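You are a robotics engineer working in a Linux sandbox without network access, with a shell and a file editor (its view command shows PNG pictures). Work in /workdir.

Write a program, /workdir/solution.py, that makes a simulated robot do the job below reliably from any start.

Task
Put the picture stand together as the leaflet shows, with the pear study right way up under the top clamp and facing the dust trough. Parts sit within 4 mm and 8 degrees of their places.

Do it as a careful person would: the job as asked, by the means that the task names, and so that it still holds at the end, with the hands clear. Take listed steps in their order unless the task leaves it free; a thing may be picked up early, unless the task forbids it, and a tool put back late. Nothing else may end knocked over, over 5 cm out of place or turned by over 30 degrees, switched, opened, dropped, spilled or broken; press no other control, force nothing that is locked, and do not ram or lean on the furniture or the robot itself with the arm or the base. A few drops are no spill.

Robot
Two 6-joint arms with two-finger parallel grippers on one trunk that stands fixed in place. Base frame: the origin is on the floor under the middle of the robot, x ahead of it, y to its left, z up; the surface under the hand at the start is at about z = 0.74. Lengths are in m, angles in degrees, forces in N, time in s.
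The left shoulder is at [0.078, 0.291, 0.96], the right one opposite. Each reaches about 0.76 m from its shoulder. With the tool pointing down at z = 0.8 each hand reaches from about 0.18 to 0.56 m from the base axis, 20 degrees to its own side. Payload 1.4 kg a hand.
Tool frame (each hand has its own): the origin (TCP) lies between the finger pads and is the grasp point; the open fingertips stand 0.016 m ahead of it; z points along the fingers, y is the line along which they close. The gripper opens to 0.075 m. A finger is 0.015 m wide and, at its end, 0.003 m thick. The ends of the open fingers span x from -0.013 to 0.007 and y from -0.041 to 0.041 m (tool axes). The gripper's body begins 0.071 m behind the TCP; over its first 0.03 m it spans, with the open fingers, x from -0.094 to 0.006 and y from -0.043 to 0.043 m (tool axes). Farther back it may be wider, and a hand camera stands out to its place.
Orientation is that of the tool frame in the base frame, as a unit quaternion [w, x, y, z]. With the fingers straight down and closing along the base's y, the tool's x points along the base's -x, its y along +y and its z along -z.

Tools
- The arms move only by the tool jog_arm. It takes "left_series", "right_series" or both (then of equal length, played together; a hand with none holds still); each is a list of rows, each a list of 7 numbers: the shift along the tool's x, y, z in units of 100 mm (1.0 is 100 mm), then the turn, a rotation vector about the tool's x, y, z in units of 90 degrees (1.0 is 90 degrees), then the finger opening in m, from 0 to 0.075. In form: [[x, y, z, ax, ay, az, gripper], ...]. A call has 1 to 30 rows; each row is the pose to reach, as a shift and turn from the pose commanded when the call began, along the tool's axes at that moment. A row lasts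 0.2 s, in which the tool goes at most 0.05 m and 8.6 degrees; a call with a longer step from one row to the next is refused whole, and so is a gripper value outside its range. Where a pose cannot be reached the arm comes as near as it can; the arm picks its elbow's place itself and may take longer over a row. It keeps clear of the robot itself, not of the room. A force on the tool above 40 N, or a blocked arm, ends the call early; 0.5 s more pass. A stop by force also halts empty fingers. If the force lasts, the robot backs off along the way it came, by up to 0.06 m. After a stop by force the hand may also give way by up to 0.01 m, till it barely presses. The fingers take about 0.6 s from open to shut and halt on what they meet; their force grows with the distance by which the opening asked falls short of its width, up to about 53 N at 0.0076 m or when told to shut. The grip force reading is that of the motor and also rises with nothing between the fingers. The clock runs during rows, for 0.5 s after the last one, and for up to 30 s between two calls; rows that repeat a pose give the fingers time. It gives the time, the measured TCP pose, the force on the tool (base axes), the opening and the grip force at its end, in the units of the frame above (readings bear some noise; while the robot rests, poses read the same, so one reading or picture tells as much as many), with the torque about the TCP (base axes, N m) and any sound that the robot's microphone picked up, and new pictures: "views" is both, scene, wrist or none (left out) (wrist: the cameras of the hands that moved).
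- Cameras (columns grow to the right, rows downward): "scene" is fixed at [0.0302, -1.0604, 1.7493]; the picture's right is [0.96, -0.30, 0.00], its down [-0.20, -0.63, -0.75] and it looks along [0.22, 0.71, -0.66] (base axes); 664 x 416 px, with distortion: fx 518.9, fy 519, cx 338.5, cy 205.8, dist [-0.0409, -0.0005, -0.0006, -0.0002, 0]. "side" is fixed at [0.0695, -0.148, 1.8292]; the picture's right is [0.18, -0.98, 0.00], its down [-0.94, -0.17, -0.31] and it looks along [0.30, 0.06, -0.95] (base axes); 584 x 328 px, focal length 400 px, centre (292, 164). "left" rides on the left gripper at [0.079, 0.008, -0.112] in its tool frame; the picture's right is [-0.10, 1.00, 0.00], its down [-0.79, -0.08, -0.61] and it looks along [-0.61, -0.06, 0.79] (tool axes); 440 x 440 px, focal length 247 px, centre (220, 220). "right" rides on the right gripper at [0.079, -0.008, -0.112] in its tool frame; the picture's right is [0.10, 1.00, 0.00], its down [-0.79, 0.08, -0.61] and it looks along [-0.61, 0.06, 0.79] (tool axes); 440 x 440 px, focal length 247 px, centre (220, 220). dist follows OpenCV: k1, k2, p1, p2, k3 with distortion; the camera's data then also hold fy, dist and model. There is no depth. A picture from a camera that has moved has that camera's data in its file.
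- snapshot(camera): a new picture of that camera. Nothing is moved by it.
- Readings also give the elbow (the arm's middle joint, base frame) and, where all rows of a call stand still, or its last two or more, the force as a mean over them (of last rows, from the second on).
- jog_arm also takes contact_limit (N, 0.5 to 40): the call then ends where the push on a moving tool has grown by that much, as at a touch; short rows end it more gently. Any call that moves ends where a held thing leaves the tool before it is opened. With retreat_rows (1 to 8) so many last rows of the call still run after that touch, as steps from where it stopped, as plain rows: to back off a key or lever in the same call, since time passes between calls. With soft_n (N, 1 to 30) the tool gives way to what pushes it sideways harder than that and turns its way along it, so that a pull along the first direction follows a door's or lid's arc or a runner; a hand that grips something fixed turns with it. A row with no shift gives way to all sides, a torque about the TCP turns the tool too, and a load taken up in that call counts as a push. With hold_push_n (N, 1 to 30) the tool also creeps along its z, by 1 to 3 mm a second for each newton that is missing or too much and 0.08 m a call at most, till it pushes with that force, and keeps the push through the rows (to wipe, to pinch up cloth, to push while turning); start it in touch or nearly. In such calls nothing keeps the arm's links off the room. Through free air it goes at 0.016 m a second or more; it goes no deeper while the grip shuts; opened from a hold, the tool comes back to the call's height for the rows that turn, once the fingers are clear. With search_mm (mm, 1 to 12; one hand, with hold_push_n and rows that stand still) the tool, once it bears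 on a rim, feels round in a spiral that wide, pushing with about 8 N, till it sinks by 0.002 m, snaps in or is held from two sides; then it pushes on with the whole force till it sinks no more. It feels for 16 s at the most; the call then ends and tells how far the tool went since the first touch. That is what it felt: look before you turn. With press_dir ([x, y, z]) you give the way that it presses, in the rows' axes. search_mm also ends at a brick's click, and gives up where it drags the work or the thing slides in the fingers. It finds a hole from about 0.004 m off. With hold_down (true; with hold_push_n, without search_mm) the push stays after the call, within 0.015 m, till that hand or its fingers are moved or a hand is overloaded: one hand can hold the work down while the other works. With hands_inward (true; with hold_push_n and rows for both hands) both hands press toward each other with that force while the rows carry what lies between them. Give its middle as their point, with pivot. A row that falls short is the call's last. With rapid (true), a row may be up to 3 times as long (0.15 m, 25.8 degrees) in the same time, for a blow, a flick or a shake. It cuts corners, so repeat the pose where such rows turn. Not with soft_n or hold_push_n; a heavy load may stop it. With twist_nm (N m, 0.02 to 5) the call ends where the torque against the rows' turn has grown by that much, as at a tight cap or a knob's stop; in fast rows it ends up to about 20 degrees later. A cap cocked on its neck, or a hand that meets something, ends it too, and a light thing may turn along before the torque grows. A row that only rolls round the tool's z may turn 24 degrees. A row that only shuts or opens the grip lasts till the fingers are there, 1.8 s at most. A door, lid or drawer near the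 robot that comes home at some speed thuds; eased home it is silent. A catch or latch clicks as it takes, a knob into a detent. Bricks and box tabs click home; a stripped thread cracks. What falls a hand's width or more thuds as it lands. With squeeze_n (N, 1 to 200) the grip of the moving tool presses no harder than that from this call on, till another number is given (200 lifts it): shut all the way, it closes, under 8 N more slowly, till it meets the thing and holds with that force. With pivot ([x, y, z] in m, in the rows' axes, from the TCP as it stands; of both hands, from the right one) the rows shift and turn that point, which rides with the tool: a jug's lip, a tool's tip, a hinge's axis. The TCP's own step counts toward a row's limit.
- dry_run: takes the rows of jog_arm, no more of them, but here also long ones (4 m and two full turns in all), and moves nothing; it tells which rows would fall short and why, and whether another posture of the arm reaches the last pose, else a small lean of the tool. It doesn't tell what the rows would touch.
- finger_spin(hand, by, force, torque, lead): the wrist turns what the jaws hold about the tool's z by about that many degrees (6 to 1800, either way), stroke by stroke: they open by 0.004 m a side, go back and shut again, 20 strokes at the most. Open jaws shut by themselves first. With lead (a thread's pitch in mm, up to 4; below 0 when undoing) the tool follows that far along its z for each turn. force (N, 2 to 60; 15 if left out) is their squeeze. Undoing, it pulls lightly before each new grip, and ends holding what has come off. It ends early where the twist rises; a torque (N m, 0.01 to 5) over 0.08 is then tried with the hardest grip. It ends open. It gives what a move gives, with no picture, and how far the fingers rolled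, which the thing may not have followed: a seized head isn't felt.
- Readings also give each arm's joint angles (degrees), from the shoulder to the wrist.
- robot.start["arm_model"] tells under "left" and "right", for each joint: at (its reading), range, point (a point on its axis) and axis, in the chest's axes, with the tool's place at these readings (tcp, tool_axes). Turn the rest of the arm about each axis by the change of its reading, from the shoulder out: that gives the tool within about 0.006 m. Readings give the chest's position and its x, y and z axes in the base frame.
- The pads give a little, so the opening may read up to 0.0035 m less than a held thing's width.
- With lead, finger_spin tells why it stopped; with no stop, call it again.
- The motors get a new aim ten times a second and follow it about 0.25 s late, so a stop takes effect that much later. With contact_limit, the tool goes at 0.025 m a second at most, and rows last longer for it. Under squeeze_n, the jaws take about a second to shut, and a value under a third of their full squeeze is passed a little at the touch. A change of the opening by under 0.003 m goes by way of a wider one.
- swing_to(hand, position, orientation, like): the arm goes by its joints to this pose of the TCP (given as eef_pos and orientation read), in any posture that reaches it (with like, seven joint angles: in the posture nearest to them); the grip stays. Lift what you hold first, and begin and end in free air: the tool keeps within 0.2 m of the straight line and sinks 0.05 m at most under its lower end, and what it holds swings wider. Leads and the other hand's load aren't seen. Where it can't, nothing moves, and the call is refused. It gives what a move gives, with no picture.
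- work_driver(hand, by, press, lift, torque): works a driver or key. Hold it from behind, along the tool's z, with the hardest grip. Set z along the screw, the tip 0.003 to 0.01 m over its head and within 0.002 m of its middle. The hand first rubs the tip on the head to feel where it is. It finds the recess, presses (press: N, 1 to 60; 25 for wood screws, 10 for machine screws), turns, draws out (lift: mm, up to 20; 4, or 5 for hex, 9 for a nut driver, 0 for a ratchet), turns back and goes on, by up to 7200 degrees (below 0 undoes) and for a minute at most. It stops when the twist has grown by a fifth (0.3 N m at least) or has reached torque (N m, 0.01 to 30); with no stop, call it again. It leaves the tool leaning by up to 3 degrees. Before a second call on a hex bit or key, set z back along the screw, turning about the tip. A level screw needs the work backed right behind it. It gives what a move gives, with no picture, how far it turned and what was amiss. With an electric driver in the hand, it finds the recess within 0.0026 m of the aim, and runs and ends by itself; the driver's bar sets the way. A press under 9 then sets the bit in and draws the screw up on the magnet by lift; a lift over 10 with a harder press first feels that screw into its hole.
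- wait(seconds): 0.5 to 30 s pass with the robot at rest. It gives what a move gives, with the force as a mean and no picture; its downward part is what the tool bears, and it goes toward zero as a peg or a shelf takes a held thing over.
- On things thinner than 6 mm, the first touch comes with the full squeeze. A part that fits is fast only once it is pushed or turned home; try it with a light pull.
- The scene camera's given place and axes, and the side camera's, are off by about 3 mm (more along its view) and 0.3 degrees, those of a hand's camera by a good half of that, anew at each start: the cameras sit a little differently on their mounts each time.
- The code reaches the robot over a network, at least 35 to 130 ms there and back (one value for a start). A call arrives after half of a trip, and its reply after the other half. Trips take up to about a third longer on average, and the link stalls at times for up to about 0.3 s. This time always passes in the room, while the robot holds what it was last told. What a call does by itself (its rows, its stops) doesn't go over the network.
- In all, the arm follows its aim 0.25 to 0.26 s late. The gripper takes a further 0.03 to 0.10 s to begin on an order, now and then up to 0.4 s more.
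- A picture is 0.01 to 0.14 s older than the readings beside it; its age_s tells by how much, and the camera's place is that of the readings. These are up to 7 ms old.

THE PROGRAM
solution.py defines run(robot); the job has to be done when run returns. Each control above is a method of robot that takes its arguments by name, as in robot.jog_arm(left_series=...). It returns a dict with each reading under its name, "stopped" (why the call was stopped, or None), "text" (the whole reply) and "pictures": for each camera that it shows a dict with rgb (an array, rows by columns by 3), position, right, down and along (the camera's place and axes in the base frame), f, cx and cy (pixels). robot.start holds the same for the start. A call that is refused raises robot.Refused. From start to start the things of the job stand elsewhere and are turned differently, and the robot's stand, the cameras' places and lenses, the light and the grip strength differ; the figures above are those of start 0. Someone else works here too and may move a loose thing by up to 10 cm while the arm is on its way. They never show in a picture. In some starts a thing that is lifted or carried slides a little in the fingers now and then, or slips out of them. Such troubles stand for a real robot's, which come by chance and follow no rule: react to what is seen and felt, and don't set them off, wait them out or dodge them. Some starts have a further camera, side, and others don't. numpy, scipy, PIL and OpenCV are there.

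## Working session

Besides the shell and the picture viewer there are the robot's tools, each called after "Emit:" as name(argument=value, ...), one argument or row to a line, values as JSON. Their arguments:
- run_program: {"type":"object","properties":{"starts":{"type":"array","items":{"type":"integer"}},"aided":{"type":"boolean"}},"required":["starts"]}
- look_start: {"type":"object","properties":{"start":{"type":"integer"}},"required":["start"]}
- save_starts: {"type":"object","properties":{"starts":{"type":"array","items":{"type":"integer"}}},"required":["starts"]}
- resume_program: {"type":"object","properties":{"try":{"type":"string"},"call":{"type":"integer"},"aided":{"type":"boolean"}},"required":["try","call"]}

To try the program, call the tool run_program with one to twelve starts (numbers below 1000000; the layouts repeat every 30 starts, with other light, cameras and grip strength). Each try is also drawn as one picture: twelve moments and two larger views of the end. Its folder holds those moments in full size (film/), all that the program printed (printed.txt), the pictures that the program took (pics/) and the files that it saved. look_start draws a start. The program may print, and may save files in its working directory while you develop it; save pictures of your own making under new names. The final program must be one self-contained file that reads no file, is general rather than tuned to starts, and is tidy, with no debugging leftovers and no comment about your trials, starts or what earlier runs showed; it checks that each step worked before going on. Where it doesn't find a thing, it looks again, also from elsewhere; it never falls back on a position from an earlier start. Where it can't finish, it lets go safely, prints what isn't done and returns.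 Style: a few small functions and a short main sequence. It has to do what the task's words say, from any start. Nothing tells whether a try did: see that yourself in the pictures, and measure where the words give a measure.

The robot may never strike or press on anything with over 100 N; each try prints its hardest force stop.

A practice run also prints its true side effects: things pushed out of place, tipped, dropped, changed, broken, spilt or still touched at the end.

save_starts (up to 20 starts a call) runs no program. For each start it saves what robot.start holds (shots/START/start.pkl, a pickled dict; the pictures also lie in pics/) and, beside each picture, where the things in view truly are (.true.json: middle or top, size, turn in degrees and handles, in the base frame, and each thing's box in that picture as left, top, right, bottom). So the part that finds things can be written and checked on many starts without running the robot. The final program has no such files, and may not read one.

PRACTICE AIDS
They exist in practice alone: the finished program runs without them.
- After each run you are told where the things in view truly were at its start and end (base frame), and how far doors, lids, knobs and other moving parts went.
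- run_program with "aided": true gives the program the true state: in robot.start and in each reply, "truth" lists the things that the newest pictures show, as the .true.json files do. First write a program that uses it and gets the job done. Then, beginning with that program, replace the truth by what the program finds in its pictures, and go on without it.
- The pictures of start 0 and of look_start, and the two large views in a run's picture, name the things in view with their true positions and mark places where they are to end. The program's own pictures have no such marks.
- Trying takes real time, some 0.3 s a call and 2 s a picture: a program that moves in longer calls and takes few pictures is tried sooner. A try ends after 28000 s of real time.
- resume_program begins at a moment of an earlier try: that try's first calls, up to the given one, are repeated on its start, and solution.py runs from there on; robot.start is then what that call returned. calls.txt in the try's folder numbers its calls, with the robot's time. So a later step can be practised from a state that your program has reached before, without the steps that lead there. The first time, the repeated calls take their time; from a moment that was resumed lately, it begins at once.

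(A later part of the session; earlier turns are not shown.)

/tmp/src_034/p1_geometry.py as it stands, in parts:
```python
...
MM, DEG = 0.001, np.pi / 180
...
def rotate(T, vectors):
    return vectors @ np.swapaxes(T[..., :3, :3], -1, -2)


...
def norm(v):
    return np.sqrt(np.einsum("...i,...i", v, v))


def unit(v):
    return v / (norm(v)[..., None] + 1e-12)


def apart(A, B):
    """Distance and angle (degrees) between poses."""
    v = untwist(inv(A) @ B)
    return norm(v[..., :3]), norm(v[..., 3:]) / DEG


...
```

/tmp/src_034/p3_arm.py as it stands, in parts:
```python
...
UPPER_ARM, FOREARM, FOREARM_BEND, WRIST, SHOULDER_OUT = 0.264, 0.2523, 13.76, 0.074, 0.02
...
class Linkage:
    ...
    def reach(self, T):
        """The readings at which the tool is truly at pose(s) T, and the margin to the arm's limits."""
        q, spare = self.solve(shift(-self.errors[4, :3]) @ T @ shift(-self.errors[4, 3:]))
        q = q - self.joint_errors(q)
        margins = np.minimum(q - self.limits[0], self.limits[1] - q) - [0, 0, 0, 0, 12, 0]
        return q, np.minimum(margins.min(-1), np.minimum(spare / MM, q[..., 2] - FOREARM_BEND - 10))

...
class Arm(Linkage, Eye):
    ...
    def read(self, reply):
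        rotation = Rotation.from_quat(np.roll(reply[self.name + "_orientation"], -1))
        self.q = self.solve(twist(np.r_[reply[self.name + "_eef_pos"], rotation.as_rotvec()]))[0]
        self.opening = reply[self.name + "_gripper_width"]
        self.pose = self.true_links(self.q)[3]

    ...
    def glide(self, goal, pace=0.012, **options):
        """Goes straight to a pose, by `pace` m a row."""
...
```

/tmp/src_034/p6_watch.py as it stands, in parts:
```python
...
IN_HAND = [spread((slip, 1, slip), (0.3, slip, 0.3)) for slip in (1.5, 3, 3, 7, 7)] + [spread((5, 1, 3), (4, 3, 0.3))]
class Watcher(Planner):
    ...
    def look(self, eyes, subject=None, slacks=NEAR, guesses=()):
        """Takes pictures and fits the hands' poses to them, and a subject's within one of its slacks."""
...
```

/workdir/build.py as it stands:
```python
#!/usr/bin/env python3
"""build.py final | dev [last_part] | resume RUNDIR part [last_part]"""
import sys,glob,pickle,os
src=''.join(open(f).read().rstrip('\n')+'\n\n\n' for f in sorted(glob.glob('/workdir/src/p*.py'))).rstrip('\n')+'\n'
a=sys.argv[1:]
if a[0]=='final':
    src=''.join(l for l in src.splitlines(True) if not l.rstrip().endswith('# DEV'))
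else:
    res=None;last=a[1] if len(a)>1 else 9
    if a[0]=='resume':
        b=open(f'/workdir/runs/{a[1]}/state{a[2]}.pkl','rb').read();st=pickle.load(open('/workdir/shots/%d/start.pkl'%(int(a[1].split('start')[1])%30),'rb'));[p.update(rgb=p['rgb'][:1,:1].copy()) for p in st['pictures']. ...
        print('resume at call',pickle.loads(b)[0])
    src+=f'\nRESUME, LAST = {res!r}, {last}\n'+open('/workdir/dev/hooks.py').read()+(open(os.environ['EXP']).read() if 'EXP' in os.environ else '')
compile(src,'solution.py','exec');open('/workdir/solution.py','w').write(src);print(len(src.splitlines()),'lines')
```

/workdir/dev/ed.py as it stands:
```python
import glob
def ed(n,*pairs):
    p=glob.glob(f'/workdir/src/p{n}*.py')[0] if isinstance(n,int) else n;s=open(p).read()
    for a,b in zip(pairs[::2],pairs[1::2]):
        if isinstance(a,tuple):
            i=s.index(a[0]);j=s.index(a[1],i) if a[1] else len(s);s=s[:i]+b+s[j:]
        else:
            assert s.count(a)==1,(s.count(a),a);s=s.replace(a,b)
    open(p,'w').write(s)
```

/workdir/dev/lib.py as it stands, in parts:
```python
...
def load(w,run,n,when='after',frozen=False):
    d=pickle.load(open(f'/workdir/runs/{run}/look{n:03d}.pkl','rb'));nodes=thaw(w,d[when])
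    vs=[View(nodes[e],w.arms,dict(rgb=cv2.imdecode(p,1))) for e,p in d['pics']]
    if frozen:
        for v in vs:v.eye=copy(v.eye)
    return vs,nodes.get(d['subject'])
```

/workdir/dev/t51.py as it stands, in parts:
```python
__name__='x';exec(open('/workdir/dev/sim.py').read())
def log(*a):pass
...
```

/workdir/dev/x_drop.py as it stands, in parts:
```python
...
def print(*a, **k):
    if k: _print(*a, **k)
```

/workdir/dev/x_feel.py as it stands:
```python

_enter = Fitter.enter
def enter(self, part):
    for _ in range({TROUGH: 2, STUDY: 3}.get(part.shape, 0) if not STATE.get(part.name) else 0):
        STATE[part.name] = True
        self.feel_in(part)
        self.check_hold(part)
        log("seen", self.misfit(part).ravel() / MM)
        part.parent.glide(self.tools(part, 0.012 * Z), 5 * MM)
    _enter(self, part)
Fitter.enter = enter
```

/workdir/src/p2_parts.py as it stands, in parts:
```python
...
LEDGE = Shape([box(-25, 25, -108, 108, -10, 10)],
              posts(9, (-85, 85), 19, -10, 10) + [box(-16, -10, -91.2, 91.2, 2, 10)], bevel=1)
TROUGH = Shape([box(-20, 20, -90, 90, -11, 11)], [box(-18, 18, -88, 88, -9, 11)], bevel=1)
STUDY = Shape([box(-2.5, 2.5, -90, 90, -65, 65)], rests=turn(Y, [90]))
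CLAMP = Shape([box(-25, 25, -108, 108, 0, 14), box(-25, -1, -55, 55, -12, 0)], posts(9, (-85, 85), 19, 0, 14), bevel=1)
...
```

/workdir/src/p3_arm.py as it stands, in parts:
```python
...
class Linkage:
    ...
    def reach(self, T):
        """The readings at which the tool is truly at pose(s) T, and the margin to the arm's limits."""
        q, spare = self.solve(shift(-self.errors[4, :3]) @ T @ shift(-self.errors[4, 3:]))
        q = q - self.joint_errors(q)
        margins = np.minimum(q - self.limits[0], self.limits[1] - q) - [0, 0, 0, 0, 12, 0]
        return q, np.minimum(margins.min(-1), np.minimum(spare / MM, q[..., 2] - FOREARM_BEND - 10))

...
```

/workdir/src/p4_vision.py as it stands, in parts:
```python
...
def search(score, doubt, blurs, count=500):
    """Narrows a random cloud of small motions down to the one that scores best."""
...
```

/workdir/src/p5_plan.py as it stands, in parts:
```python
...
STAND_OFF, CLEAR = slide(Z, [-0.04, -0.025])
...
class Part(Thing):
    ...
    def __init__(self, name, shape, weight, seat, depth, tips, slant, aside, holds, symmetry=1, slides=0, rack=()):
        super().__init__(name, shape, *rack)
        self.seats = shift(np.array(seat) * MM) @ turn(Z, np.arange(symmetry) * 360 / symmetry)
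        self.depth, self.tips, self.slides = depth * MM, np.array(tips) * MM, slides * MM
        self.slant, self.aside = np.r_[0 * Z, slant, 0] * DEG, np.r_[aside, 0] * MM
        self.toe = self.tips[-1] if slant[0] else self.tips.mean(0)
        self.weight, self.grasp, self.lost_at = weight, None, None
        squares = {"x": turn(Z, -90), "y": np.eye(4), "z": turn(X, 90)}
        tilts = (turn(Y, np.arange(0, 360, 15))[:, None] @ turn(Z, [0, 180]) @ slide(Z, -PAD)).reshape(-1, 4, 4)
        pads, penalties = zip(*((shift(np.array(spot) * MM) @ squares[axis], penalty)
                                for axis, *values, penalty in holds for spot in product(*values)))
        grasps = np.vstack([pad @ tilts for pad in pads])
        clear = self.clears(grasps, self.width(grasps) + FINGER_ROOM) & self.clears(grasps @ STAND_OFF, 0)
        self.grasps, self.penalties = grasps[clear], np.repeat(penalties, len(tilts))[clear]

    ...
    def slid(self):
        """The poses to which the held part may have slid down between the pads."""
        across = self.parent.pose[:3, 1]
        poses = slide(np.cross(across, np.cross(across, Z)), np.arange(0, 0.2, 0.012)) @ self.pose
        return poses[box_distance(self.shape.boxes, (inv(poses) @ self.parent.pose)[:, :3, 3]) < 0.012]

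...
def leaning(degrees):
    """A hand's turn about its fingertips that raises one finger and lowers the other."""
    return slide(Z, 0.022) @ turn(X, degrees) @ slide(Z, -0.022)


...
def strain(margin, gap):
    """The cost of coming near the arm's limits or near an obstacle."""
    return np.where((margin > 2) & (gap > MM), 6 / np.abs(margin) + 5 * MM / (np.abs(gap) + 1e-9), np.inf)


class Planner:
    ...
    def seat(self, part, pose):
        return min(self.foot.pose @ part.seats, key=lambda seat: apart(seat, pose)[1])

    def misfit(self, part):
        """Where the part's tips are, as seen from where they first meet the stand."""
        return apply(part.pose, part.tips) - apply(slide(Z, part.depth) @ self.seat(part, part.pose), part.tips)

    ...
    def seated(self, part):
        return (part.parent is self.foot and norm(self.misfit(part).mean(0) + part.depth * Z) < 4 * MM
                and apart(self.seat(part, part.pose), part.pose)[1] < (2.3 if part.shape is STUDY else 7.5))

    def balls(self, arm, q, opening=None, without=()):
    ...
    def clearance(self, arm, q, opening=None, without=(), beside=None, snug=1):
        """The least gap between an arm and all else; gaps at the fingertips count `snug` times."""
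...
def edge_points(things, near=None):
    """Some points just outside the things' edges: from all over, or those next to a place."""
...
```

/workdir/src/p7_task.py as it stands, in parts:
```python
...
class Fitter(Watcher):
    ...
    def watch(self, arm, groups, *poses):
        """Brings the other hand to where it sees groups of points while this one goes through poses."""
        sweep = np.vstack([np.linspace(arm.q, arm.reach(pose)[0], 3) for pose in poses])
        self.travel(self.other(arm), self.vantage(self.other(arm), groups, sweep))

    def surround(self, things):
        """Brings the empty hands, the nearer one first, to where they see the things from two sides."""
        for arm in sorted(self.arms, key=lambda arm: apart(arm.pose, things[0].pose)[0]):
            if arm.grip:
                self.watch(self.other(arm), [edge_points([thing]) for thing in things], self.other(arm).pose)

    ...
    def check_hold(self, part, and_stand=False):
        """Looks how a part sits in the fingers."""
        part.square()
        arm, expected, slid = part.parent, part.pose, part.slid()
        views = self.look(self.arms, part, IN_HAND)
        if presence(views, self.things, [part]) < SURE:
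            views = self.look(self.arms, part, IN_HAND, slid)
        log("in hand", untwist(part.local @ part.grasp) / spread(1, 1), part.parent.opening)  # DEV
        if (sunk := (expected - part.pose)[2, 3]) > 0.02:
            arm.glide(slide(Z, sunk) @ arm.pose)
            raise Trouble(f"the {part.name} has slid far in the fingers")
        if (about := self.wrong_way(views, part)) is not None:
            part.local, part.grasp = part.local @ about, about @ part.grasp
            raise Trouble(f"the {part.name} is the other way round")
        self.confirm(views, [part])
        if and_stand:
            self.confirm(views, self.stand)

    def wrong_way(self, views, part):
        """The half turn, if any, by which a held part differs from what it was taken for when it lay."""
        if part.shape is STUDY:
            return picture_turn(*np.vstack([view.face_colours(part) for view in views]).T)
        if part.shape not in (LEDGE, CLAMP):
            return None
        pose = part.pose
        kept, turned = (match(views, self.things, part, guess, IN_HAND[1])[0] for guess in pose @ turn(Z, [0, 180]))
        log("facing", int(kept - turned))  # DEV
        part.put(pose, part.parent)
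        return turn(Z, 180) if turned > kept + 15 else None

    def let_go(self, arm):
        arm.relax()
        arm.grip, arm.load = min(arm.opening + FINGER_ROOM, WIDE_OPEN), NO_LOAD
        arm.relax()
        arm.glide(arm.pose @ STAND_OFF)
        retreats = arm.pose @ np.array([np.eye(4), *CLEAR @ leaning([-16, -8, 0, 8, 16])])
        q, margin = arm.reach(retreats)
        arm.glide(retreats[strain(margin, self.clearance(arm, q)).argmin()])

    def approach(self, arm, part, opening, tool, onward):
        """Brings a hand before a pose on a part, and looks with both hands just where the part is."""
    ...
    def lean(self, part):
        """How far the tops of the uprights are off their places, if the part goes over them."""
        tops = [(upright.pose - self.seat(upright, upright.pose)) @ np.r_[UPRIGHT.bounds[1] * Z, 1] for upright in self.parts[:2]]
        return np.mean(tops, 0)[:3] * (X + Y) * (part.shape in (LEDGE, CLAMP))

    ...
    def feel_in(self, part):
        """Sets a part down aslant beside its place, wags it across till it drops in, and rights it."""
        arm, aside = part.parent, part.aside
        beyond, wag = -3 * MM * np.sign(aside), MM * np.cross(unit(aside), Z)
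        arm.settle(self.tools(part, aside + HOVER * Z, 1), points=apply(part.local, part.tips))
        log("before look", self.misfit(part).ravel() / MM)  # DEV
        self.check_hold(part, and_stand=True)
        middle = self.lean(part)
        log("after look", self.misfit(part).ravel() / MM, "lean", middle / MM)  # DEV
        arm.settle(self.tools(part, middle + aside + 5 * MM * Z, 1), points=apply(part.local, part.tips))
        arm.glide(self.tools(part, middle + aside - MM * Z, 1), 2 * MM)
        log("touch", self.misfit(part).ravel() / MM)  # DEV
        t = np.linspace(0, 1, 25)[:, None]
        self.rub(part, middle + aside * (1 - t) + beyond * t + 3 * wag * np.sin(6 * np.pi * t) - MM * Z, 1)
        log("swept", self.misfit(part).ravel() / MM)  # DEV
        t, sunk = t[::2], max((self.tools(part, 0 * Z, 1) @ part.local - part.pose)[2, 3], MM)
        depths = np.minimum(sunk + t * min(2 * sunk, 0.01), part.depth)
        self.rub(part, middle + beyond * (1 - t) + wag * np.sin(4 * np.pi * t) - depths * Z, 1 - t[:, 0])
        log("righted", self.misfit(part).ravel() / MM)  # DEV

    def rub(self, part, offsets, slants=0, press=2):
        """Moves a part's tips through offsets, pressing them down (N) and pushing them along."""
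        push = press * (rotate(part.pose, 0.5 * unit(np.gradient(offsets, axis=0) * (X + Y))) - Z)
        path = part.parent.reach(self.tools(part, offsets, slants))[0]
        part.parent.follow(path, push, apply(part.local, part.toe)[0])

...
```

```bash
cd /workdir && cat dev/t63.py; ./py dev/t63.py study 037 | cut -c1-200 | head -50
```

```text
"""feel-in attempts of one part, one line each"""
import re,glob,sys
for f in sorted(sum([glob.glob(f'runs/{p}*/log.txt') for p in sys.argv[2:]],[])):
    s='';part=''
    for l in open(f):
        if '=====' in l:part=l
        if sys.argv[1] not in part or 'TROUBLE' in l:continue
        m=re.search(r'\] (after look|touch|swept|righted|seen|seated \d [\d.]+) \[(.*?)\]',l)
        if m:
            v=[round(float(x)) for x in m[2].split()]
            if m[1]=='after look':s=f'{f[6:8]}_{f[14:-8]} {l.split()[0][1:]}';continue
            if m[1].startswith('seated'):continue
            s+=f" {m[1][:2]} "+(f"x{v[0]},{v[3]} y{v[1]} z{v[2]},{v[5]}" if len(v)>3 else str(v))
            if m[1]=='seen':print(s)
37_110 631 to x0,0 y-9 z8,0 sw x0,0 y2 z9,0 ri x-3,-3 y-12 z0,-8 se x0,-1 y-12 z1,-8
37_110 649 to x-1,0 y-9 z8,0 sw x-3,-2 y0 z7,-3 ri x-2,-1 y-12 z0,-8 se x0,0 y-10 z0,-8
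37_110 667 to x0,1 y-9 z8,0 sw x-2,-2 y3 z4,-5 ri x-1,-1 y-3 z-2,-6 se x0,-1 y-1 z-2,-5
37_110 691 to x0,1 y-9 z10,2 sw x-2,-3 y2 z1,-7 ri x-3,-2 y-3 z-6,-10 se x0,-1 y-2 z-6,-10
37_111 546 to x1,1 y-8 z8,0 sw x-5,-5 y-1 z4,-6 ri x-2,-3 y-4 z-7,-10 se x0,-1 y-3 z-8,-10
37_111 568 to x-1,-1 y-9 z6,-2 sw x-4,-5 y0 z6,-5 ri x-2,-4 y-5 z-7,-10 se x1,-1 y-3 z-7,-10
37_111 586 to x1,0 y-8 z6,-1 sw x-4,-4 y0 z6,-4 ri x-2,-4 y-5 z-8,-11 se x0,-1 y-4 z-8,-11
37_111 606 to x0,0 y-9 z7,-1 sw x-9,-10 y5 z4,-3 ri x-1,-2 y-2 z-3,-4 se x1,0 y1 z-2,-2
37_111 634 to x1,1 y-8 z8,0 sw x-4,-4 y1 z4,-5 ri x-2,-4 y-5 z-8,-12 se x1,-1 y-4 z-8,-12
37_112 740 to x2,1 y-8 z8,0 sw x-3,-4 y1 z4,-6 ri x-2,-2 y-4 z-6,-10 se x0,0 y-2 z-6,-9
37_112 762 to x1,0 y-8 z6,-2 sw x-2,-3 y-1 z4,-7 ri x-1,-2 y-3 z-7,-10 se x1,-1 y0 z-9,-8
37_112 784 to x0,0 y-8 z8,1 sw x-3,-4 y2 z5,-4 ri x-1,-2 y-4 z-2,-6 se x1,-1 y9 z-11,1
37_112 808 to x1,1 y-9 z8,0 sw x-2,-2 y-1 z6,-3 ri x-1,0 y-4 z-3,-4 se x1,1 y-8 z8,-2
37_112 838 to x0,0 y-9 z7,0 sw x-4,-4 y3 z5,-2 ri x-1,-2 y-2 z0,-3 se x1,-1 y2 z-6,-4
37_112 914 to x0,0 y-9 z6,-1 sw x-4,-4 y-2 z4,-7 ri x-1,-1 y-4 z-1,-5 se x-1,0 y-4 z0,-6
37_112 938 to x1,1 y-9 z7,0 sw x-3,-3 y-2 z2,-10 ri x-2,-1 y-7 z-2,-6 se x0,0 y-7 z0,-6
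37_112 958 to x0,0 y-9 z5,-3 sw x-3,-3 y2 z2,-7 ri x-2,-2 y-5 z-6,-10 se x0,-1 y-2 z-6,-9
37_113 862 to x2,2 y-9 z9,1 sw x-4,-5 y-1 z4,-8 ri x-1,-2 y-6 z-1,-7 se x0,-1 y-4 z0,-5
37_113 886 to x0,0 y-9 z7,-1 sw x-4,-4 y2 z2,-6 ri x-1,-2 y-5 z-8,-11 se x0,-2 y-1 z-8,-10
37_113 906 to x0,1 y-8 z7,0 sw x-4,-4 y2 z8,-1 ri x-1,-2 y-7 z1,-6 se x1,-1 y-5 z1,-6
37_113 926 to x0,0 y-9 z6,-2 sw x-3,-3 y-1 z8,-3 ri x-1,-2 y-5 z0,-6 se x0,-1 y-4 z0,-6
37_113 946 to x1,0 y-9 z7,0 sw x-4,-4 y-1 z4,-7 ri x-2,-2 y-5 z-1,-5 se x0,-1 y-4 z0,-4
37_113 970 to x-1,0 y-8 z5,-2 sw x-4,-4 y1 z1,-9 ri x-1,-2 y-4 z-7,-10 se x0,-2 y-2 z-8,-10
37_114 547 to x0,0 y-8 z8,0 sw x-4,-4 y2 z3,-5 ri x-3,-4 y-3 z-8,-11 se x0,-1 y-2 z-6,-10
37_114 565 to x0,0 y-8 z7,-1 sw x-3,-3 y1 z2,-8 ri x-2,-2 y-3 z-7,-9 se x0,-1 y-2 z-6,-10
37_114 587 to x0,-1 y-9 z8,0 sw x-3,-3 y0 z4,-7 ri x-2,-3 y-3 z-7,-10 se x0,-2 y-2 z-8,-10
37_114 617 to x1,0 y-9 z7,-1 sw x-3,-3 y1 z3,-6 ri x-1,-2 y-4 z-7,-10 se x1,-2 y-2 z-6,-10
37_115 595 to x-3,-3 y-9 z9,1 sw x-4,-4 y0 z2,-9 ri x-2,-3 y-5 z-2,-8 se x0,0 y-5 z-1,-8
37_115 623 to x0,-1 y-10 z8,0 sw x-4,-4 y-2 z3,-8 ri x-1,-2 y-6 z-3,-8 se x0,0 y-4 z-2,-7
37_115 649 to x-3,-2 y-10 z10,2 sw x-3,-3 y-2 z3,-8 ri x0,-1 y-8 z-2,-8 se x1,0 y-7 z-1,-7
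37_115 671 to x0,0 y-8 z6,-1 sw x-3,-3 y-2 z4,-8 ri x-1,-2 y-6 z-2,-7 se x0,0 y-5 z-1,-7
37_115 701 to x0,0 y-9 z4,-4 sw x-3,-4 y3 z0,-8 ri x-1,-2 y-1 z-3,-6 se x1,-1 y1 z-2,-4
37_115 725 to x0,1 y-9 z8,0 sw x-4,-4 y3 z2,-7 ri x-1,-2 y0 z-9,-9 se x0,-1 y2 z-8,-9
37_116 578 to x-2,-2 y-10 z8,0 sw x-3,-4 y-1 z4,-8 ri x-1,-2 y-5 z-2,-6 se x0,-1 y-4 z-3,-6
37_116 602 to x0,0 y-9 z3,-5 sw x-2,-3 y-4 z4,-8 ri x0,-1 y-7 z-3,-8 se x1,-1 y-8 z-1,-9
37_116 632 to x-1,-1 y-9 z6,-3 sw x-3,-4 y0 z2,-9 ri x-1,-1 y-6 z-4,-9 se x0,-1 y-4 z-4,-9
37_116 662 to x0,0 y-8 z6,-2 sw x1,0 y6 z6,0 ri x4,4 y-2 z0,0 se x5,4 y1 z2,2
37_116 691 to x1,1 y-9 z6,-1 sw x-2,-3 y-1 z5,-6 ri x-1,-1 y-4 z-1,-5 se x-1,-2 y-1 z-3,-4
37_116 721 to x0,0 y-9 z8,0 sw x-3,-4 y2 z4,-5 ri x-2,-2 y-1 z-8,-8 se x-1,-1 y2 z-10,-8
37_117 485 to x0,0 y-9 z5,-3 sw x-3,-3 y-4 z5,-7 ri x0,-1 y-8 z0,-6 se x0,-1 y-8 z-1,-6
37_117 509 to x0,1 y-9 z8,0 sw x-2,-2 y4 z8,0 ri x0,0 y-7 z1,-5 se x0,0 y-6 z0,-5
37_117 533 to x1,1 y-8 z4,-4 sw x0,-1 y4 z9,2 ri x0,0 y-9 z1,-5 se x0,0 y-9 z0,-6
37_117 559 to x1,0 y-8 z7,-1 sw x-1,-1 y-2 z4,-7 ri x1,0 y-5 z0,-6 se x3,0 y-8 z-7,-11
37_118 503 to x0,0 y-7 z8,0 sw x-3,-3 y-3 z4,-8 ri x-1,-1 y-5 z0,-5 se x-1,-1 y-4 z1,-5
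37_118 523 to x0,0 y-9 z8,0 sw x-2,-2 y-4 z7,-6 ri x0,0 y-7 z0,-5 se x0,0 y-6 z1,-6
37_118 547 to x-1,-1 y-8 z5,-2 sw x-2,-1 y-5 z3,-10 ri x-1,0 y-6 z0,-5 se x0,0 y-5 z0,-6
37_118 571 to x0,0 y-9 z7,-1 sw x-2,-2 y-2 z4,-7 ri x0,0 y-4 z-8,-10 se x0,-1 y-2 z-8,-10
37_119 909 to x1,0 y-8 z9,1 sw x-3,-4 y-3 z9,-3 ri x-2,-2 y-5 z6,1 se x-1,-1 y-3 z4,0
37_119 931 to x0,1 y-8 z8,0 sw x-2,-1 y-2 z7,-4 ri x0,-1 y-4 z2,-4 se x0,-1 y-2 z1,-4
37_119 949 to x1,0 y-8 z6,-2 sw x-2,-2 y1 z4,-6 ri x0,0 y-4 z0,-6 se x0,-1 y-3 z1,-6
```

```bash
cd /workdir && ./py dev/t63.py trough 037 | cut -c4-200 | head -40
```

```text
110 413 to x0,-1 y-3 z2,-1 sw x0,-1 y3 z-2,-5 ri x0,-1 y0 z-6,-7 se x0,-1 y0 z-6,-5
110 437 to x-3,-3 y-3 z4,1 sw x0,-1 y2 z-1,-5 ri x0,-1 y-1 z-4,-6 se x0,-1 y0 z-6,-5
110 459 to x-3,-3 y-3 z3,0 sw x1,0 y2 z1,-4 ri x1,-1 y0 z-6,-6 se x-1,0 y1 z-5,-5
111 346 to x-3,-2 y-2 z2,0 sw x-1,-1 y0 z2,-5 ri x0,0 y-2 z-1,-5 se x0,0 y-3 z1,-5
111 372 to x-1,-2 y-3 z2,-1 sw x0,-1 y-1 z2,-5 ri x0,0 y-3 z0,-5 se x1,1 y-3 z0,-7
111 390 to x-2,-2 y-3 z2,-1 sw x0,-1 y0 z1,-6 ri x0,-1 y-2 z-2,-5 se x0,0 y-3 z0,-7
111 416 to x-4,-3 y-3 z2,-1 sw x-1,-1 y-3 z1,-7 ri x-1,-2 y-4 z-1,-7 se x0,-1 y-4 z0,-6
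111 442 to x-4,-4 y-3 z2,0 sw x-2,-1 y-2 z2,-6 ri x-1,-1 y-4 z-1,-6 se x-1,0 y-4 z0,-7
111 468 to x-2,-2 y-3 z3,0 sw x-1,-2 y2 z0,-5 ri x-1,-2 y0 z-6,-7 se x0,-1 y0 z-6,-6
112 606 to x5,5 y4 z5,1 sw x0,0 y0 z0,-6 ri x0,0 y1 z-6,-7 se x1,1 y1 z-5,-7
112 632 to x7,7 y5 z6,2 sw x0,0 y0 z0,-6 ri x0,1 y1 z-7,-8 se x1,1 y1 z-6,-6
112 662 to x4,4 y4 z7,3 sw x0,0 y-2 z1,-3 ri x1,1 y0 z-4,-6 se x1,2 y1 z-3,-5
113 708 to x5,4 y3 z4,1 sw x0,0 y-2 z1,-4 ri x1,1 y0 z-6,-5 se x1,0 y0 z-5,-4
113 738 to x5,5 y4 z7,3 sw x0,0 y-3 z1,-3 ri x2,2 y1 z-5,-6 se x2,1 y0 z-6,-4
113 758 to x2,2 y3 z2,-1 sw x-1,0 y-1 z-2,-7 ri x0,1 y1 z-7,-8 se x1,2 y-1 z-6,-6
114 417 to x4,2 y4 z5,1 sw x-1,-1 y0 z1,-4 ri x0,0 y2 z-4,-5 se x1,-1 y-2 z-5,-3
114 437 to x4,4 y4 z5,1 sw x-1,-1 y-2 z0,-4 ri x1,0 y1 z-4,-5 se x1,0 y-1 z-4,-4
114 457 to x3,3 y3 z4,1 sw x0,-1 y-1 z1,-4 ri x1,0 y1 z-4,-6 se x1,0 y0 z-4,-4
115 396 to x-3,-3 y-2 z3,0 sw x-1,-3 y3 z1,-5 ri x-2,-3 y2 z-7,-6 se x-1,-4 y7 z-9,0
115 423 to x-2,-2 y-2 z4,1 sw x-1,-2 y4 z1,-2 ri x-1,-2 y0 z-1,-3 se x-1,-3 y2 z-2,0
115 446 to x-3,-3 y-3 z2,-2 sw x-1,-3 y3 z2,-2 ri x-2,-2 y-2 z0,-3 se x-2,-2 y-2 z-3,0
115 467 to x-4,-4 y-4 z5,2 sw x-2,-2 y0 z0,-8 ri x-1,-2 y-2 z-2,-5 se x-1,-3 y3 z-3,0
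115 499 to x-4,-4 y-4 z3,0 sw x-2,-2 y-1 z-1,-6 ri x-1,-2 y-3 z-4,-9 se x0,0 y-5 z-4,-7
116 390 to x4,5 y3 z5,2 sw x0,-1 y-1 z1,-4 ri x0,0 y0 z-5,-6 se x0,0 y0 z-4,-5
116 420 to x3,3 y3 z4,0 sw x4,4 y-2 z2,-1 ri x3,3 y1 z1,-1 se x3,4 y2 z2,2
116 450 to x2,3 y4 z6,2 sw x0,0 y-2 z2,-1 ri x-1,0 y3 z1,-3 se x-2,0 y4 z3,-2
116 468 to x4,4 y3 z4,1 sw x-1,0 y-2 z2,-2 ri x0,0 y1 z-1,-3 se x0,0 y1 z1,-1
116 496 to x5,5 y4 z7,3 sw x0,0 y-2 z0,-5 ri x0,0 y1 z-5,-6 se x1,0 y1 z-4,-5
117 357 to x-2,-2 y-3 z4,1 sw x-1,-1 y-2 z1,-6 ri x0,-1 y-3 z-1,-5 se x0,0 y-8 z-1,-8
117 379 to x-2,-2 y-2 z3,1 sw x-1,-2 y0 z-1,-6 ri x-1,-2 y0 z-6,-7 se x0,-1 y-2 z-8,-7
117 397 to x-1,-2 y-1 z2,0 sw x1,-1 y0 z1,-6 ri x0,-1 y1 z-6,-6 se x0,0 y-2 z-8,-7
118 357 to x5,4 y6 z3,-1 sw x0,1 y-2 z0,-4 ri x0,0 y0 z-6,-7 se x-1,-1 y1 z-5,-4
118 387 to x6,7 y6 z9,4 sw x-1,0 y-1 z0,-5 ri x-1,0 y1 z-4,-6 se x1,0 y1 z-3,-2
118 413 to x5,4 y4 z6,2 sw x0,-1 y-2 z-1,-4 ri x-1,0 y0 z-5,-6 se x0,1 y1 z-6,-6
119 568 to x-3,-3 y-2 z3,1 sw x0,-2 y2 z1,-4 ri x-1,-2 y0 z0,-4 se x-1,-2 y0 z3,-1
119 590 to x-1,-1 y-1 z4,2 sw x-1,-2 y2 z0,-4 ri x0,-1 y2 z-2,-3 se x-1,0 y2 z-2,-2
119 612 to x-2,-2 y-3 z4,1 sw x-1,-2 y2 z-1,-4 ri x-1,-1 y2 z-2,-3 se x0,0 y1 z-2,-1
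119 638 to x-2,-2 y-1 z4,2 sw x0,-1 y2 z1,-3 ri x-2,-2 y0 z-2,-4 se x-1,-2 y-2 z-1,-5
119 668 to x-2,-2 y-3 z3,0 sw x-1,-2 y3 z-2,-5 ri x0,-1 y1 z-4,-5 se x0,0 y1 z-2,-1
119 692 to x-2,-2 y-3 z3,0 sw x-2,-1 y3 z-2,-4 ri x-1,0 y2 z-4,-3 se x0,0 y2 z-3,0
```

```bash
cd /workdir && grep -n "IN_HAND" /tmp/src_034/*.py; grep -n "out of reach" -B12 runs/037_start113/log.txt | grep -vE "orient|match|look |presence|facing" | cut -c1-150 | head -30
```

```text
/tmp/src_034/p6_watch.py:6:IN_HAND = [spread((slip, 1, slip), (0.3, slip, 0.3)) for slip in (1.5, 3, 3, 7, 7)] + [spread((5, 1, 3), (4, 3, 0.3))]
/tmp/src_034/p6_watch.py:57:            starts = [(subject.pose, slack) for slack in slacks] + [(guess, IN_HAND[3]) for guess in guesses]
/tmp/src_034/p7_task.py:42:        views = self.look(self.arms, part, IN_HAND)
/tmp/src_034/p7_task.py:44:            views = self.look(self.arms, part, IN_HAND, slid)
/tmp/src_034/p7_task.py:63:        kept, turned = (match(views, self.things, part, guess, IN_HAND[1])[0] for guess in pose @ turn(Z, [0, 180]))
/tmp/src_034/p7_task.py:182:                self.look(self.arms, part, IN_HAND)
183-[325 443s] touch [-3.6  0.5  0.4 -2.8  0.5  1.3]
184-[327 448s] swept [ 4.2  2.0 -3.6  4.2  2.0 -3.2]
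185-[329 452s] righted [ 0.8  1.9 -5.4  1.6  1.9 -7.2]
190-[332 453s] in hand [-2.1  1.2 -0.6 -0.3 -2.1  0.2] 0.0494
193-[332 453s] seen [-7.1  0.2  2.5 -0.3  0.0 -3.8] [-2.1  0.7 -2.3]
194:[332 453s] TROUBLE a straight move is out of reach
--
258-[457 601s] touch [-1.4 -1.1  1.6 -1.1 -1.1 -0.1]
259-[459 607s] swept [ 3.5  1.8 -2.7  1.8  1.7 -1.2]
260-[461 610s] righted [ 0.8  0.8  0.8  0.6  0.8 -1.6]
265-[464 612s] in hand [ 0.1  1.5 -0.1 -0.4 -0.1  0.4] 0.0496
268-[464 612s] seen [-18.0  -0.9  13.2  -3.3  -1.9   0.6] [-4.2  0.9 -5.1]
269:[464 612s] TROUBLE a straight move is out of reach
--
356-[592 743s] down [ -0.9  -6.5  -5.0   2.4  -6.7 -13.3] wanted -32
361-[599 748s] down [ -0.9  -3.9  -6.2   1.1  -4.0 -12.5] wanted -32
366:[608 753s] TROUBLE a straight move is out of reach
```

```bash
cd /workdir && cat > dev/t74.py <<'E'
import pickle,sys,numpy as np
np.set_printoptions(precision=1,suppress=True,linewidth=200)
m=pickle.load(open(f'runs/{sys.argv[1]}/moves.pkl','rb'))
for c,n,aim,q,f,o in m:
    if any(int(a)<=c<=int(b) for a,b in zip(sys.argv[2::2],sys.argv[3::2])): print(c,n[0],aim,q,f[:3])
E
./py dev/t74.py 037_start113 322 336 455 470; sed -n '262,268p;346,366p' runs/037_start113/log.txt | cut -c1-140
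```

```text
323 l [ 32.6  51.6  36.6  47.4  42.4 -47.4] [ 33.   51.   37.5  48.   44.4 -46.7] [-7.2  2.8 -4.2]
325 l [ 32.6  48.3  40.9  44.1  42.4 -47.4] [ 33.   50.8  38.3  48.   44.4 -47.2] [ 5.9 -3.3  1. ]
327 l [ 32.1  51.8  36.8  50.2  44.6 -47.2] [ 32.4  52.9  35.5  48.9  43.9 -47.3] [ 6.3 -2.8  3.4]
329 l [ 31.3  62.6  20.7  60.5  41.  -44.1] [ 31.6  61.1  20.3  58.5  40.5 -45.1] [-3.7  2.2  0.3]
334 r [-33.2   0.5 105.7  51.5  28.6  41.8] [-33.2   0.5 105.9  51.2  28.6  42. ] [ 0.9 -0.3 -1.3]
336 r [-33.2   0.5 105.9  51.2  28.6  42. ] [-33.1   0.6 105.8  51.3  28.6  42. ] [ 0.6 -0.2 -0.6]
455 l [ 31.3  52.3  36.5  45.7  36.7 -47.6] [ 31.6  52.1  36.7  47.6  38.1 -48.1] [ 2.4 -1.8  0.2]
457 l [ 31.3  49.7  39.8  43.8  37.3 -47.2] [ 31.6  51.6  39.3  45.1  38.1 -47.8] [ 3.2 -1.   0.1]
459 l [ 30.8  53.6  35.1  50.3  38.6 -48.1] [ 31.4  54.   34.3  49.1  38.7 -47.7] [ 1.3 -1.3  2.2]
461 l [ 30.2  65.5  15.7  62.2  35.  -44.7] [ 30.6  61.3  20.8  56.9  35.1 -45.4] [-2.6  0.1  2.7]
466 r [-32.4  -9.2 104.3  59.3  33.   29.5] [-32.5  -9.2 104.2  59.3  33.1  29.5] [ 0.2  0.  -0.5]
468 r [-32.5  -9.2 104.2  59.3  33.1  29.5] [-32.5  -9.1 104.   59.5  33.1  29.4] [-0.8  0.2  0.5]
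470 r [-40.2  -6.3  95.4  75.6  30.1  16.9] [-39.9  -7.   96.4  74.3  31.1  17.9] [-0.4  1.9 -2.5]
[464 612s] orient right [0.82] [ 0.6 -0.1 -0.4  0.1  0.0 -0.0]
[464 612s] match [(74, 0.7), (57, 0.64), (75, 0.7), (74, 0.7), (57, 0.63), (73, 0.69)]
[464 612s] look 40 ['left', 'right'] ('ledge', [0.43, 0.69])
[464 612s] in hand [ 0.1  1.5 -0.1 -0.4 -0.1  0.4] 0.0496
[464 612s] facing 73
[464 612s] presence ledge 0.69
[464 612s] seen [-18.0  -0.9  13.2  -3.3  -1.9   0.6] [-4.2  0.9 -5.1]
[578 733s] down [ -2.7  -4.5  -3.6   0.4  -4.7 -10.5] wanted -27
[583 735s] orient left [0.80] [-0.2 -0.9 -0.1 -0.1  0.3 -0.0]
[583 735s] orient right [0.82] [-0.3 -0.1 -0.1 -0.0 -0.0 -0.0]
[583 735s] match [(43, 0.61), (45, 0.61), (42, 0.6), (44, 0.61), (42, 0.6), (69, 0.7)]
[583 735s] look 55 ['left', 'right'] ('ledge', [0.49, 0.69])
[585 738s] down [ -0.6  -5.0  -3.5   2.1  -5.2 -11.3] wanted -31
[590 740s] orient left [0.80] [ 1.1 -0.5  0.5  0.3 -0.1 -0.1]
[590 740s] orient right [0.81] [-0.1  0.1 -0.1  0.0 -0.0 -0.0]
[590 740s] match [(43, 0.6), (44, 0.61), (41, 0.6), (44, 0.61), (41, 0.6), (66, 0.69)]
[590 740s] look 56 ['left', 'right'] ('ledge', [0.48, 0.69])
[592 743s] down [ -0.9  -6.5  -5.0   2.4  -6.7 -13.3] wanted -32
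[597 745s] orient left [0.78] [ 1.9  0.5  0.5  0.3 -0.1 -0.1]
[597 745s] orient right [0.79] [-0.0  0.0  0.0 -0.0 -0.0  0.0]
[597 745s] match [(45, 0.61), (53, 0.64), (53, 0.63), (37, 0.58), (42, 0.6), (66, 0.68)]
[597 745s] look 57 ['left', 'right'] ('ledge', [0.43, 0.73])
[599 748s] down [ -0.9  -3.9  -6.2   1.1  -4.0 -12.5] wanted -32
[604 750s] orient left [0.74] [-0.9 -0.8 -1.0 -0.3  0.3 -0.0]
[604 750s] orient right [0.79] [-0.3 -0.2 -0.1  0.0 -0.0 -0.0]
[604 750s] match [(45, 0.61), (44, 0.62), (46, 0.62), (45, 0.62), (46, 0.62), (67, 0.7)]
[604 750s] look 58 ['left', 'right'] ('ledge', [0.47, 0.69])
[608 753s] TROUBLE a straight move is out of reach
```

```bash
cd /workdir && cat > dev/t75.py <<'E'
import pickle,sys,glob,re,numpy as np
for r in sorted(sum([glob.glob(f'runs/{p}_*/') for p in sys.argv[1:]],[])):
    m=pickle.load(open(r+'moves.pkl','rb'));L=open(r+'log.txt').read().splitlines()
    calls={};part=''
    for l in L:
        if '=====' in l:part=l.split('=========')[1].split('state')[0].split()[-1][:3]
        if re.search(r'\] (touch|swept|righted|down) ',l):calls[int(l.split()[0][1:])]=part
    d={}
    for c,n,aim,q,f,o in m:
        if c in calls:d[calls[c]]=min(d.get(calls[c],999),int(516*(1-np.cos(np.radians(q[2]-13.76)/2))))
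    print(r[5:8],r[14:-1],' '.join(f'{k}:{v}' for k,v in d.items() if v<25),end=' | ')
E
./py dev/t75.py 029 035 037; cat dev/simall; sed -n 1,60p dev/sim.py
```

```text
029 70  | 029 71  | 029 72 cla:24 | 029 73 led:24 | 029 74  | 029 75  | 029 76  | 029 77  | 029 81  | 029 98  | 035 100  | 035 101  | 035 102 upr:24 | 035 103 led:12 | 035 104  | 035 105  | 035 106  | 035 107  | 035 108 cla:11 | 035 109  | 037 110  | 037 111  | 037 112  | 037 113 led:0 | 037 114  | 037 115  | 037 116  | 037 117 stu:24 cla:19 | 037 118  | 037 119  | #!/bin/bash
cd /workdir; ./py dev/sim.py $1 $(seq 0 2 29) > /tmp/a 2>&1 & ./py dev/sim.py $1 $(seq 1 2 29) > /tmp/b 2>&1; wait; sort -n /tmp/a /tmp/b
"""planning-only simulation: sim.py SEED starts..."""
exec(open('/workdir/dev/lib.py').read())
ERR=[]
for run in sorted(glob.glob('/workdir/runs/0[12][089]_*')):
    f=sorted(glob.glob(run+'/state*.pkl'),key=lambda f:int(f.split('state')[1][:-4]))
    if len(f)>6:
        st=pickle.load(open(f[6],'rb'))[1];ERR+=[st[n][0]['errors'] for n in('left','right')]
out=[]
def log(*a):
    if a[0]=='approach':out.append('P%.1f%s%s'%(a[1],a[2][0],a[5] or ''))
    elif a[0]=='dragged':out.append('DRAG');CUR.put(dropped(CUR.shape,shift(a[1]*MM)@CUR.pose,W.things[:2]),W.board)
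    elif a[0]=='plan_handover':out.append('H%.1f'%a[2])
    elif a[0]=='placing cost' and a[1]<99:out.append('C%.1f'%a[1])
    elif a[0]=='route':out.append('R%.2f'%a[2])
    elif a[0]=='TROUBLE':out.append('!!'+str(a[1]))
    if V:print(*a)
V=os.environ.get('V')
def follow(self,path,push=0,at=0):
    path=np.array(path);o=W.other(self)
    l=leeway(self.links(path),self.opening,o.links(o.q)).min();m=np.minimum(path-self.limits[0],self.limits[1]-path).min()
    if l<-.002:out.append('lee%d'%(l/MM))
    if m<2:out.append('lim%.1f'%m)
    self.q=path[-1]
    if np.ndim(push)==2 and len(path)>20:self.q=self.reach(slide(Z,-.003)@self.true_links(self.q)[3])[0]
    self.pose=self.true_links(self.q)[3]
    if self.grip:self.opening=self.grip
Arm.follow=follow
def set_grip(self,g):
    self.grip=g;self.opening=g or float(CUR.width(min(CUR.grasps,key=lambda G:np.abs(G-inv(CUR.pose)@self.pose)[:3].dot([1,1,1,30]).sum())))
Arm.set_grip=set_grip
Fitter.look=Fitter.confirm=lambda *a,**k:[]
Fitter.wrong_way=lambda *a:None
presence=lambda *a:1
Fitter.find=lambda s,**k:s.overview()
Fitter.check_seat=lambda s,a,p:s.watch(a,[edge_points([p])],a.pose)
_print=print
def print(*a,**k):
    if not str(a[0]).startswith(('Looking','Not done')):_print(*a,**k)
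def setup(s,seed):
    global W
    rng=np.random.default_rng([s,seed]);r=shot(s%30);W=Fitter(r);T=r.truth
    W.board.put(shift(np.r_[T['picture stand work board']['centre'][:2],.75]))
    for k,n in((2,'grooved ledge'),(3,'dust trough'),(5,'top clamp')):
        p=W.parts[k];p.put(dropped(p.shape,shift(np.array(T[n]['centre']))@turn(Z,T[n]['yaw']+90),W.things[:2]),W.board)
    for a in W.arms:
        a.errors=ERR[rng.integers(len(ERR))].copy();a.errors[[0,4]]*=rng.choice([-1,1],(2,6));a.q=PARKED;a.pose=a.true_links(a.q)[3]
if __name__=='__main__':
  for s in map(int,sys.argv[2:]):
    setup(s,int(sys.argv[1]));t=time.time();out.clear()
    for k,CUR in enumerate(W.parts):
        if str(k) in os.environ.get('P','012345'):
            out.append('|')
            try:W.fit(CUR)
            except Trouble as e:out.append('FAIL');W.finish()
        CUR.put(W.seat(CUR,CUR.pose),W.foot)
    print(s,'%ds'%(time.time()-t),' '.join(out)[:260],flush=True)
```

```bash
cd /workdir && cp -r src /tmp/src_037 && cd dev && cat > /tmp/e.py <<'E'
import sys;sys.path.insert(0,'/workdir/dev')
from ed import ed
ed('/workdir/dev/sim.py',"Fitter.check_seat=lambda s,a,p:s.watch(a,[edge_points([p])],a.pose)","Fitter.check_seat=lambda s,p:s.surround([p])")
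ed(3,"np.minimum(spare / MM, q[..., 2] - FOREARM_BEND - 10)","np.minimum(spare / (4 * MM), q[..., 2] - FOREARM_BEND - 10)")
ed(5,'''        return (part.parent is self.foot and norm(self.misfit(part).mean(0) + part.depth * Z) < 4 * MM
                and apart(self.seat(part, part.pose), part.pose)[1] < (2.3 if part.shape is STUDY else 7.5))
''','''        if part.parent is not self.foot:
            return False
        off, angle = self.misfit(part) + part.depth * Z, apart(self.seat(part, part.pose), part.pose)[1]
        return norm(off.mean(0)) < 4 * MM and np.ptp(off[:, 2]) < 3.5 * MM and angle < (2.3 if part.shape is STUDY else 7.5)
''',
'''        self.weight, self.grasp, self.lost_at = weight, None, None
''','''        self.weight, self.threaded, self.grasp, self.lost_at = weight, shape in (LEDGE, CLAMP), None, None
''')
ed(7,'''        arm, expected, slid = part.parent, part.pose, part.slid()
        views = self.look(self.arms, part, IN_HAND)
''','''        arm, expected, slid = part.parent, part.pose, part.slid()
        views = self.look(self.arms, part, IN_HAND[:-1] if part.threaded else IN_HAND)
''',
"        if part.shape not in (LEDGE, CLAMP):\n","        if not part.threaded:\n",
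"(part.shape in (LEDGE, CLAMP))","part.threaded",
'''        retreats = arm.pose @ np.array([np.eye(4), *CLEAR @ leaning([-16, -8, 0, 8, 16])])
        q, margin = arm.reach(retreats)
        arm.glide(retreats[strain(margin, self.clearance(arm, q)).argmin()])
''','''        retreats = arm.pose @ np.array([np.eye(4), *CLEAR @ leaning([-16, -8, 0, 8, 16])])
        q, margin = arm.reach(retreats)
        costs = strain(margin, self.clearance(arm, q)) + apart(arm.pose, retreats)[1] / 8
        arm.glide(retreats[costs.argmin()], 0.008)
''',
'''        beyond, wag = -3 * MM * np.sign(aside), MM * np.cross(unit(aside), Z)
''','''        beyond, wag = -3 * MM * np.sign(aside), MM * np.cross(unit(aside), Z)
        endwise = 1.5 * Y * (part.shape in (TROUGH, STUDY))
''',
"3 * wag * np.sin(6 * np.pi * t) - MM * Z, 1)","3 * wag * np.sin(6 * np.pi * t) - MM * Z, 1, endwise * t)",
"- depths * Z, 1 - t[:, 0])","- depths * Z, 1 - t[:, 0], endwise)",
'''    def rub(self, part, offsets, slants=0, press=2):
        """Moves a part's tips through offsets, pressing them down (N) and pushing them along."""
        push = press * (rotate(part.pose, 0.5 * unit(np.gradient(offsets, axis=0) * (X + Y))) - Z)
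''','''    def rub(self, part, offsets, slants=0, shove=0):
        """Moves a part's tips through offsets, pressing them down, pushing them along and shoving them (N)."""
        push = rotate(part.pose, unit(np.gradient(offsets, axis=0) * (X + Y)) + shove) - 2 * Z
''')
E
python3 /tmp/e.py && cd .. && EXP=dev/x_feel.py ./build.py dev && time dev/simall 1 | cut -c1-150
```

```text
1804 lines
0 31s | P2.6r C1.8 | P2.2l C1.7 | P12.1r-6 lee-3 lee-2 H5.3 C3.6 | P2.8r C2.2 | P4.8r C3.3 | P4.0r C2.9
1 60s | P2.8r C1.8 | P2.3l C1.8 | P8.8r H5.6 C4.0 | P2.8r C2.3 | P18.2r H17.2 H17.1 H17.4 H17.4 H17.2 H17.5 H17.2 H17.6 H17.7 H17.6 H17.8 H17.6 H17.8 
2 30s | P2.5r C1.7 | P2.6l C2.0 | P9.4r H6.7 C5.0 | P3.0r C2.2 | P8.5r4 C4.9 | P6.3r C5.0 lim1.8
3 38s | P3.1r C2.2 | P2.3l C1.7 | P8.6r H5.5 C3.8 | P3.1r C2.6 | P17.3r H9.2 H5.3 C3.3 | P8.8l H4.9 C3.3
4 37s | P2.5r C1.7 | P2.4l C1.8 | P8.1r H5.3 C3.8 | P2.8r C2.2 | P5.3r C3.8 | P4.1r C3.1
5 34s | P3.0l C2.5 | P2.2l C1.6 | P8.2r H5.1 C3.5 | P3.2r C2.3 | P4.8r C3.6 | P5.4l C3.9
6 33s | P2.9r C2.2 | P2.4l C1.8 | P8.6r C6.9 | P2.8r C2.3 | P17.5r H9.4 H5.3 C3.4 | P7.9l H3.4 C2.7
7 32s | P3.0r C2.2 | P2.4l C1.9 | P8.4r H5.6 C4.0 | P3.0r C2.4 | P17.4r H9.6 H5.6 C3.8 | P7.2l C4.0
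8 36s | P3.0r C1.7 | P2.2l C1.7 | P10.6l H7.6 C6.0 | P2.8r C2.2 | P3.9r C3.0 | P4.0r C2.0
9 30s | P3.1l C2.5 | P2.2l C1.6 | P9.6r C8.3 | P2.9r C2.3 | P4.3r C3.3 | P3.9l C3.4
10 28s | P2.4r C1.8 | P2.5r C1.7 | P9.5r C8.3 | P2.9r C2.3 | P5.1r C3.7 | P3.9r C3.3
11 34s | P2.4r C1.7 | P2.5l C1.9 | P9.2r H5.6 lee-7 lee-7 C4.0 lee-7 | P2.8r C2.3 | P5.5r C3.8 | P8.7l H5.7 C4.1
12 28s | P3.0r C2.2 | P2.3l C1.7 | P8.8l C7.2 | P3.0r C2.4 | P4.4r C3.3 | P3.6r C2.3
13 35s | P2.5r C1.7 | P2.6l C2.0 | P9.6r H6.4 C4.3 | P2.9r C2.3 | P17.3r H9.5 H5.3 C3.5 | P6.9l C4.1
14 34s | P2.6r C1.7 | P2.4l C1.7 | P7.9r H5.3 C3.5 | P3.0r C2.3 | P4.4r C3.1 | P3.9r C2.3
15 34s | P2.3r C1.7 | P2.6r C1.7 | P10.3r C8.6 | P2.8r C2.3 | P6.5r-4 C3.5 | P4.3r C3.4
16 26s | P2.7l C2.1 | P2.3l C1.7 | P8.6r C7.0 | P3.3r C2.8 | P4.4r C3.0 | P4.5l C4.0
17 35s | P3.8l C3.3 | P2.3l C1.7 | P8.5r H5.7 C3.9 | P3.3r C2.6 | P18.0r H10.5 H6.7 C4.6 | P9.6l C6.2
18 27s | P2.7r C1.7 | P2.3l C1.7 | P8.2r C7.1 | P2.8r C2.2 | P4.9r C3.3 | P4.6r C3.0
19 30s | P2.5r C1.8 | P2.5l C1.9 | P8.0r C6.6 | P2.8r C2.3 | P5.2r C3.4 | P3.7r C3.0
20 36s | P2.6r C1.7 | P2.8l C2.1 | P16.5l H11.1 H7.4 C5.8 | P2.8r C2.3 | P6.7r4 C3.8 | P5.0r C3.7
21 33s | P2.5r C1.8 | P2.5r C1.8 | P19.3l6 H9.7 H5.9 C4.2 | P2.8r C2.3 | P5.5r C3.9 | P4.9r C4.0 lim1.9
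22 28s | P2.6r C1.7 | P2.4l C1.3 | P8.3r C7.0 | P3.0r C2.4 | P4.8r C3.3 | P4.4r C3.0
23 39s | P2.6r C1.7 | P2.8l C2.1 | P16.4l H10.6 H6.9 C5.3 | P2.8r C2.2 | P17.6r H10.5 H6.9 C4.7 | P11.9r6 H5.5 C3.4
24 28s | P2.5r C1.8 | P2.4l C1.8 | P9.1r H6.2 C3.9 | P2.8r C2.2 | P5.4r C3.6 | P3.9r C3.1
25 29s | P2.7r C1.7 | P2.4l C1.8 | P9.4r H6.1 C4.5 | P2.8r C2.2 | P7.0r4 C4.2 | P3.6r C2.8
26 31s | P3.0r C2.2 | P2.2l C1.6 | P8.9r H5.8 C3.5 | P2.9r C2.2 | P4.7r C3.5 | P4.2l C3.4
27 29s | P3.1l C2.6 | P2.3l C1.8 | P7.3l C6.0 | P3.4r C2.8 | P4.8r C3.4 | P6.0l C4.3
28 30s | P2.5l C1.5 | P2.3l C1.6 | P6.0l C4.4 | P3.6r C2.8 | P4.6r C3.0 | P6.7l6 C2.3
29 35s | P2.6r C1.8 | P2.3l C1.8 | P8.2r H5.5 C3.8 | P2.7r C2.2 | P4.3r C3.1 | P3.9r C2.7
real	9m4.155s
user	16m30.106s
sys	0m18.637s
```

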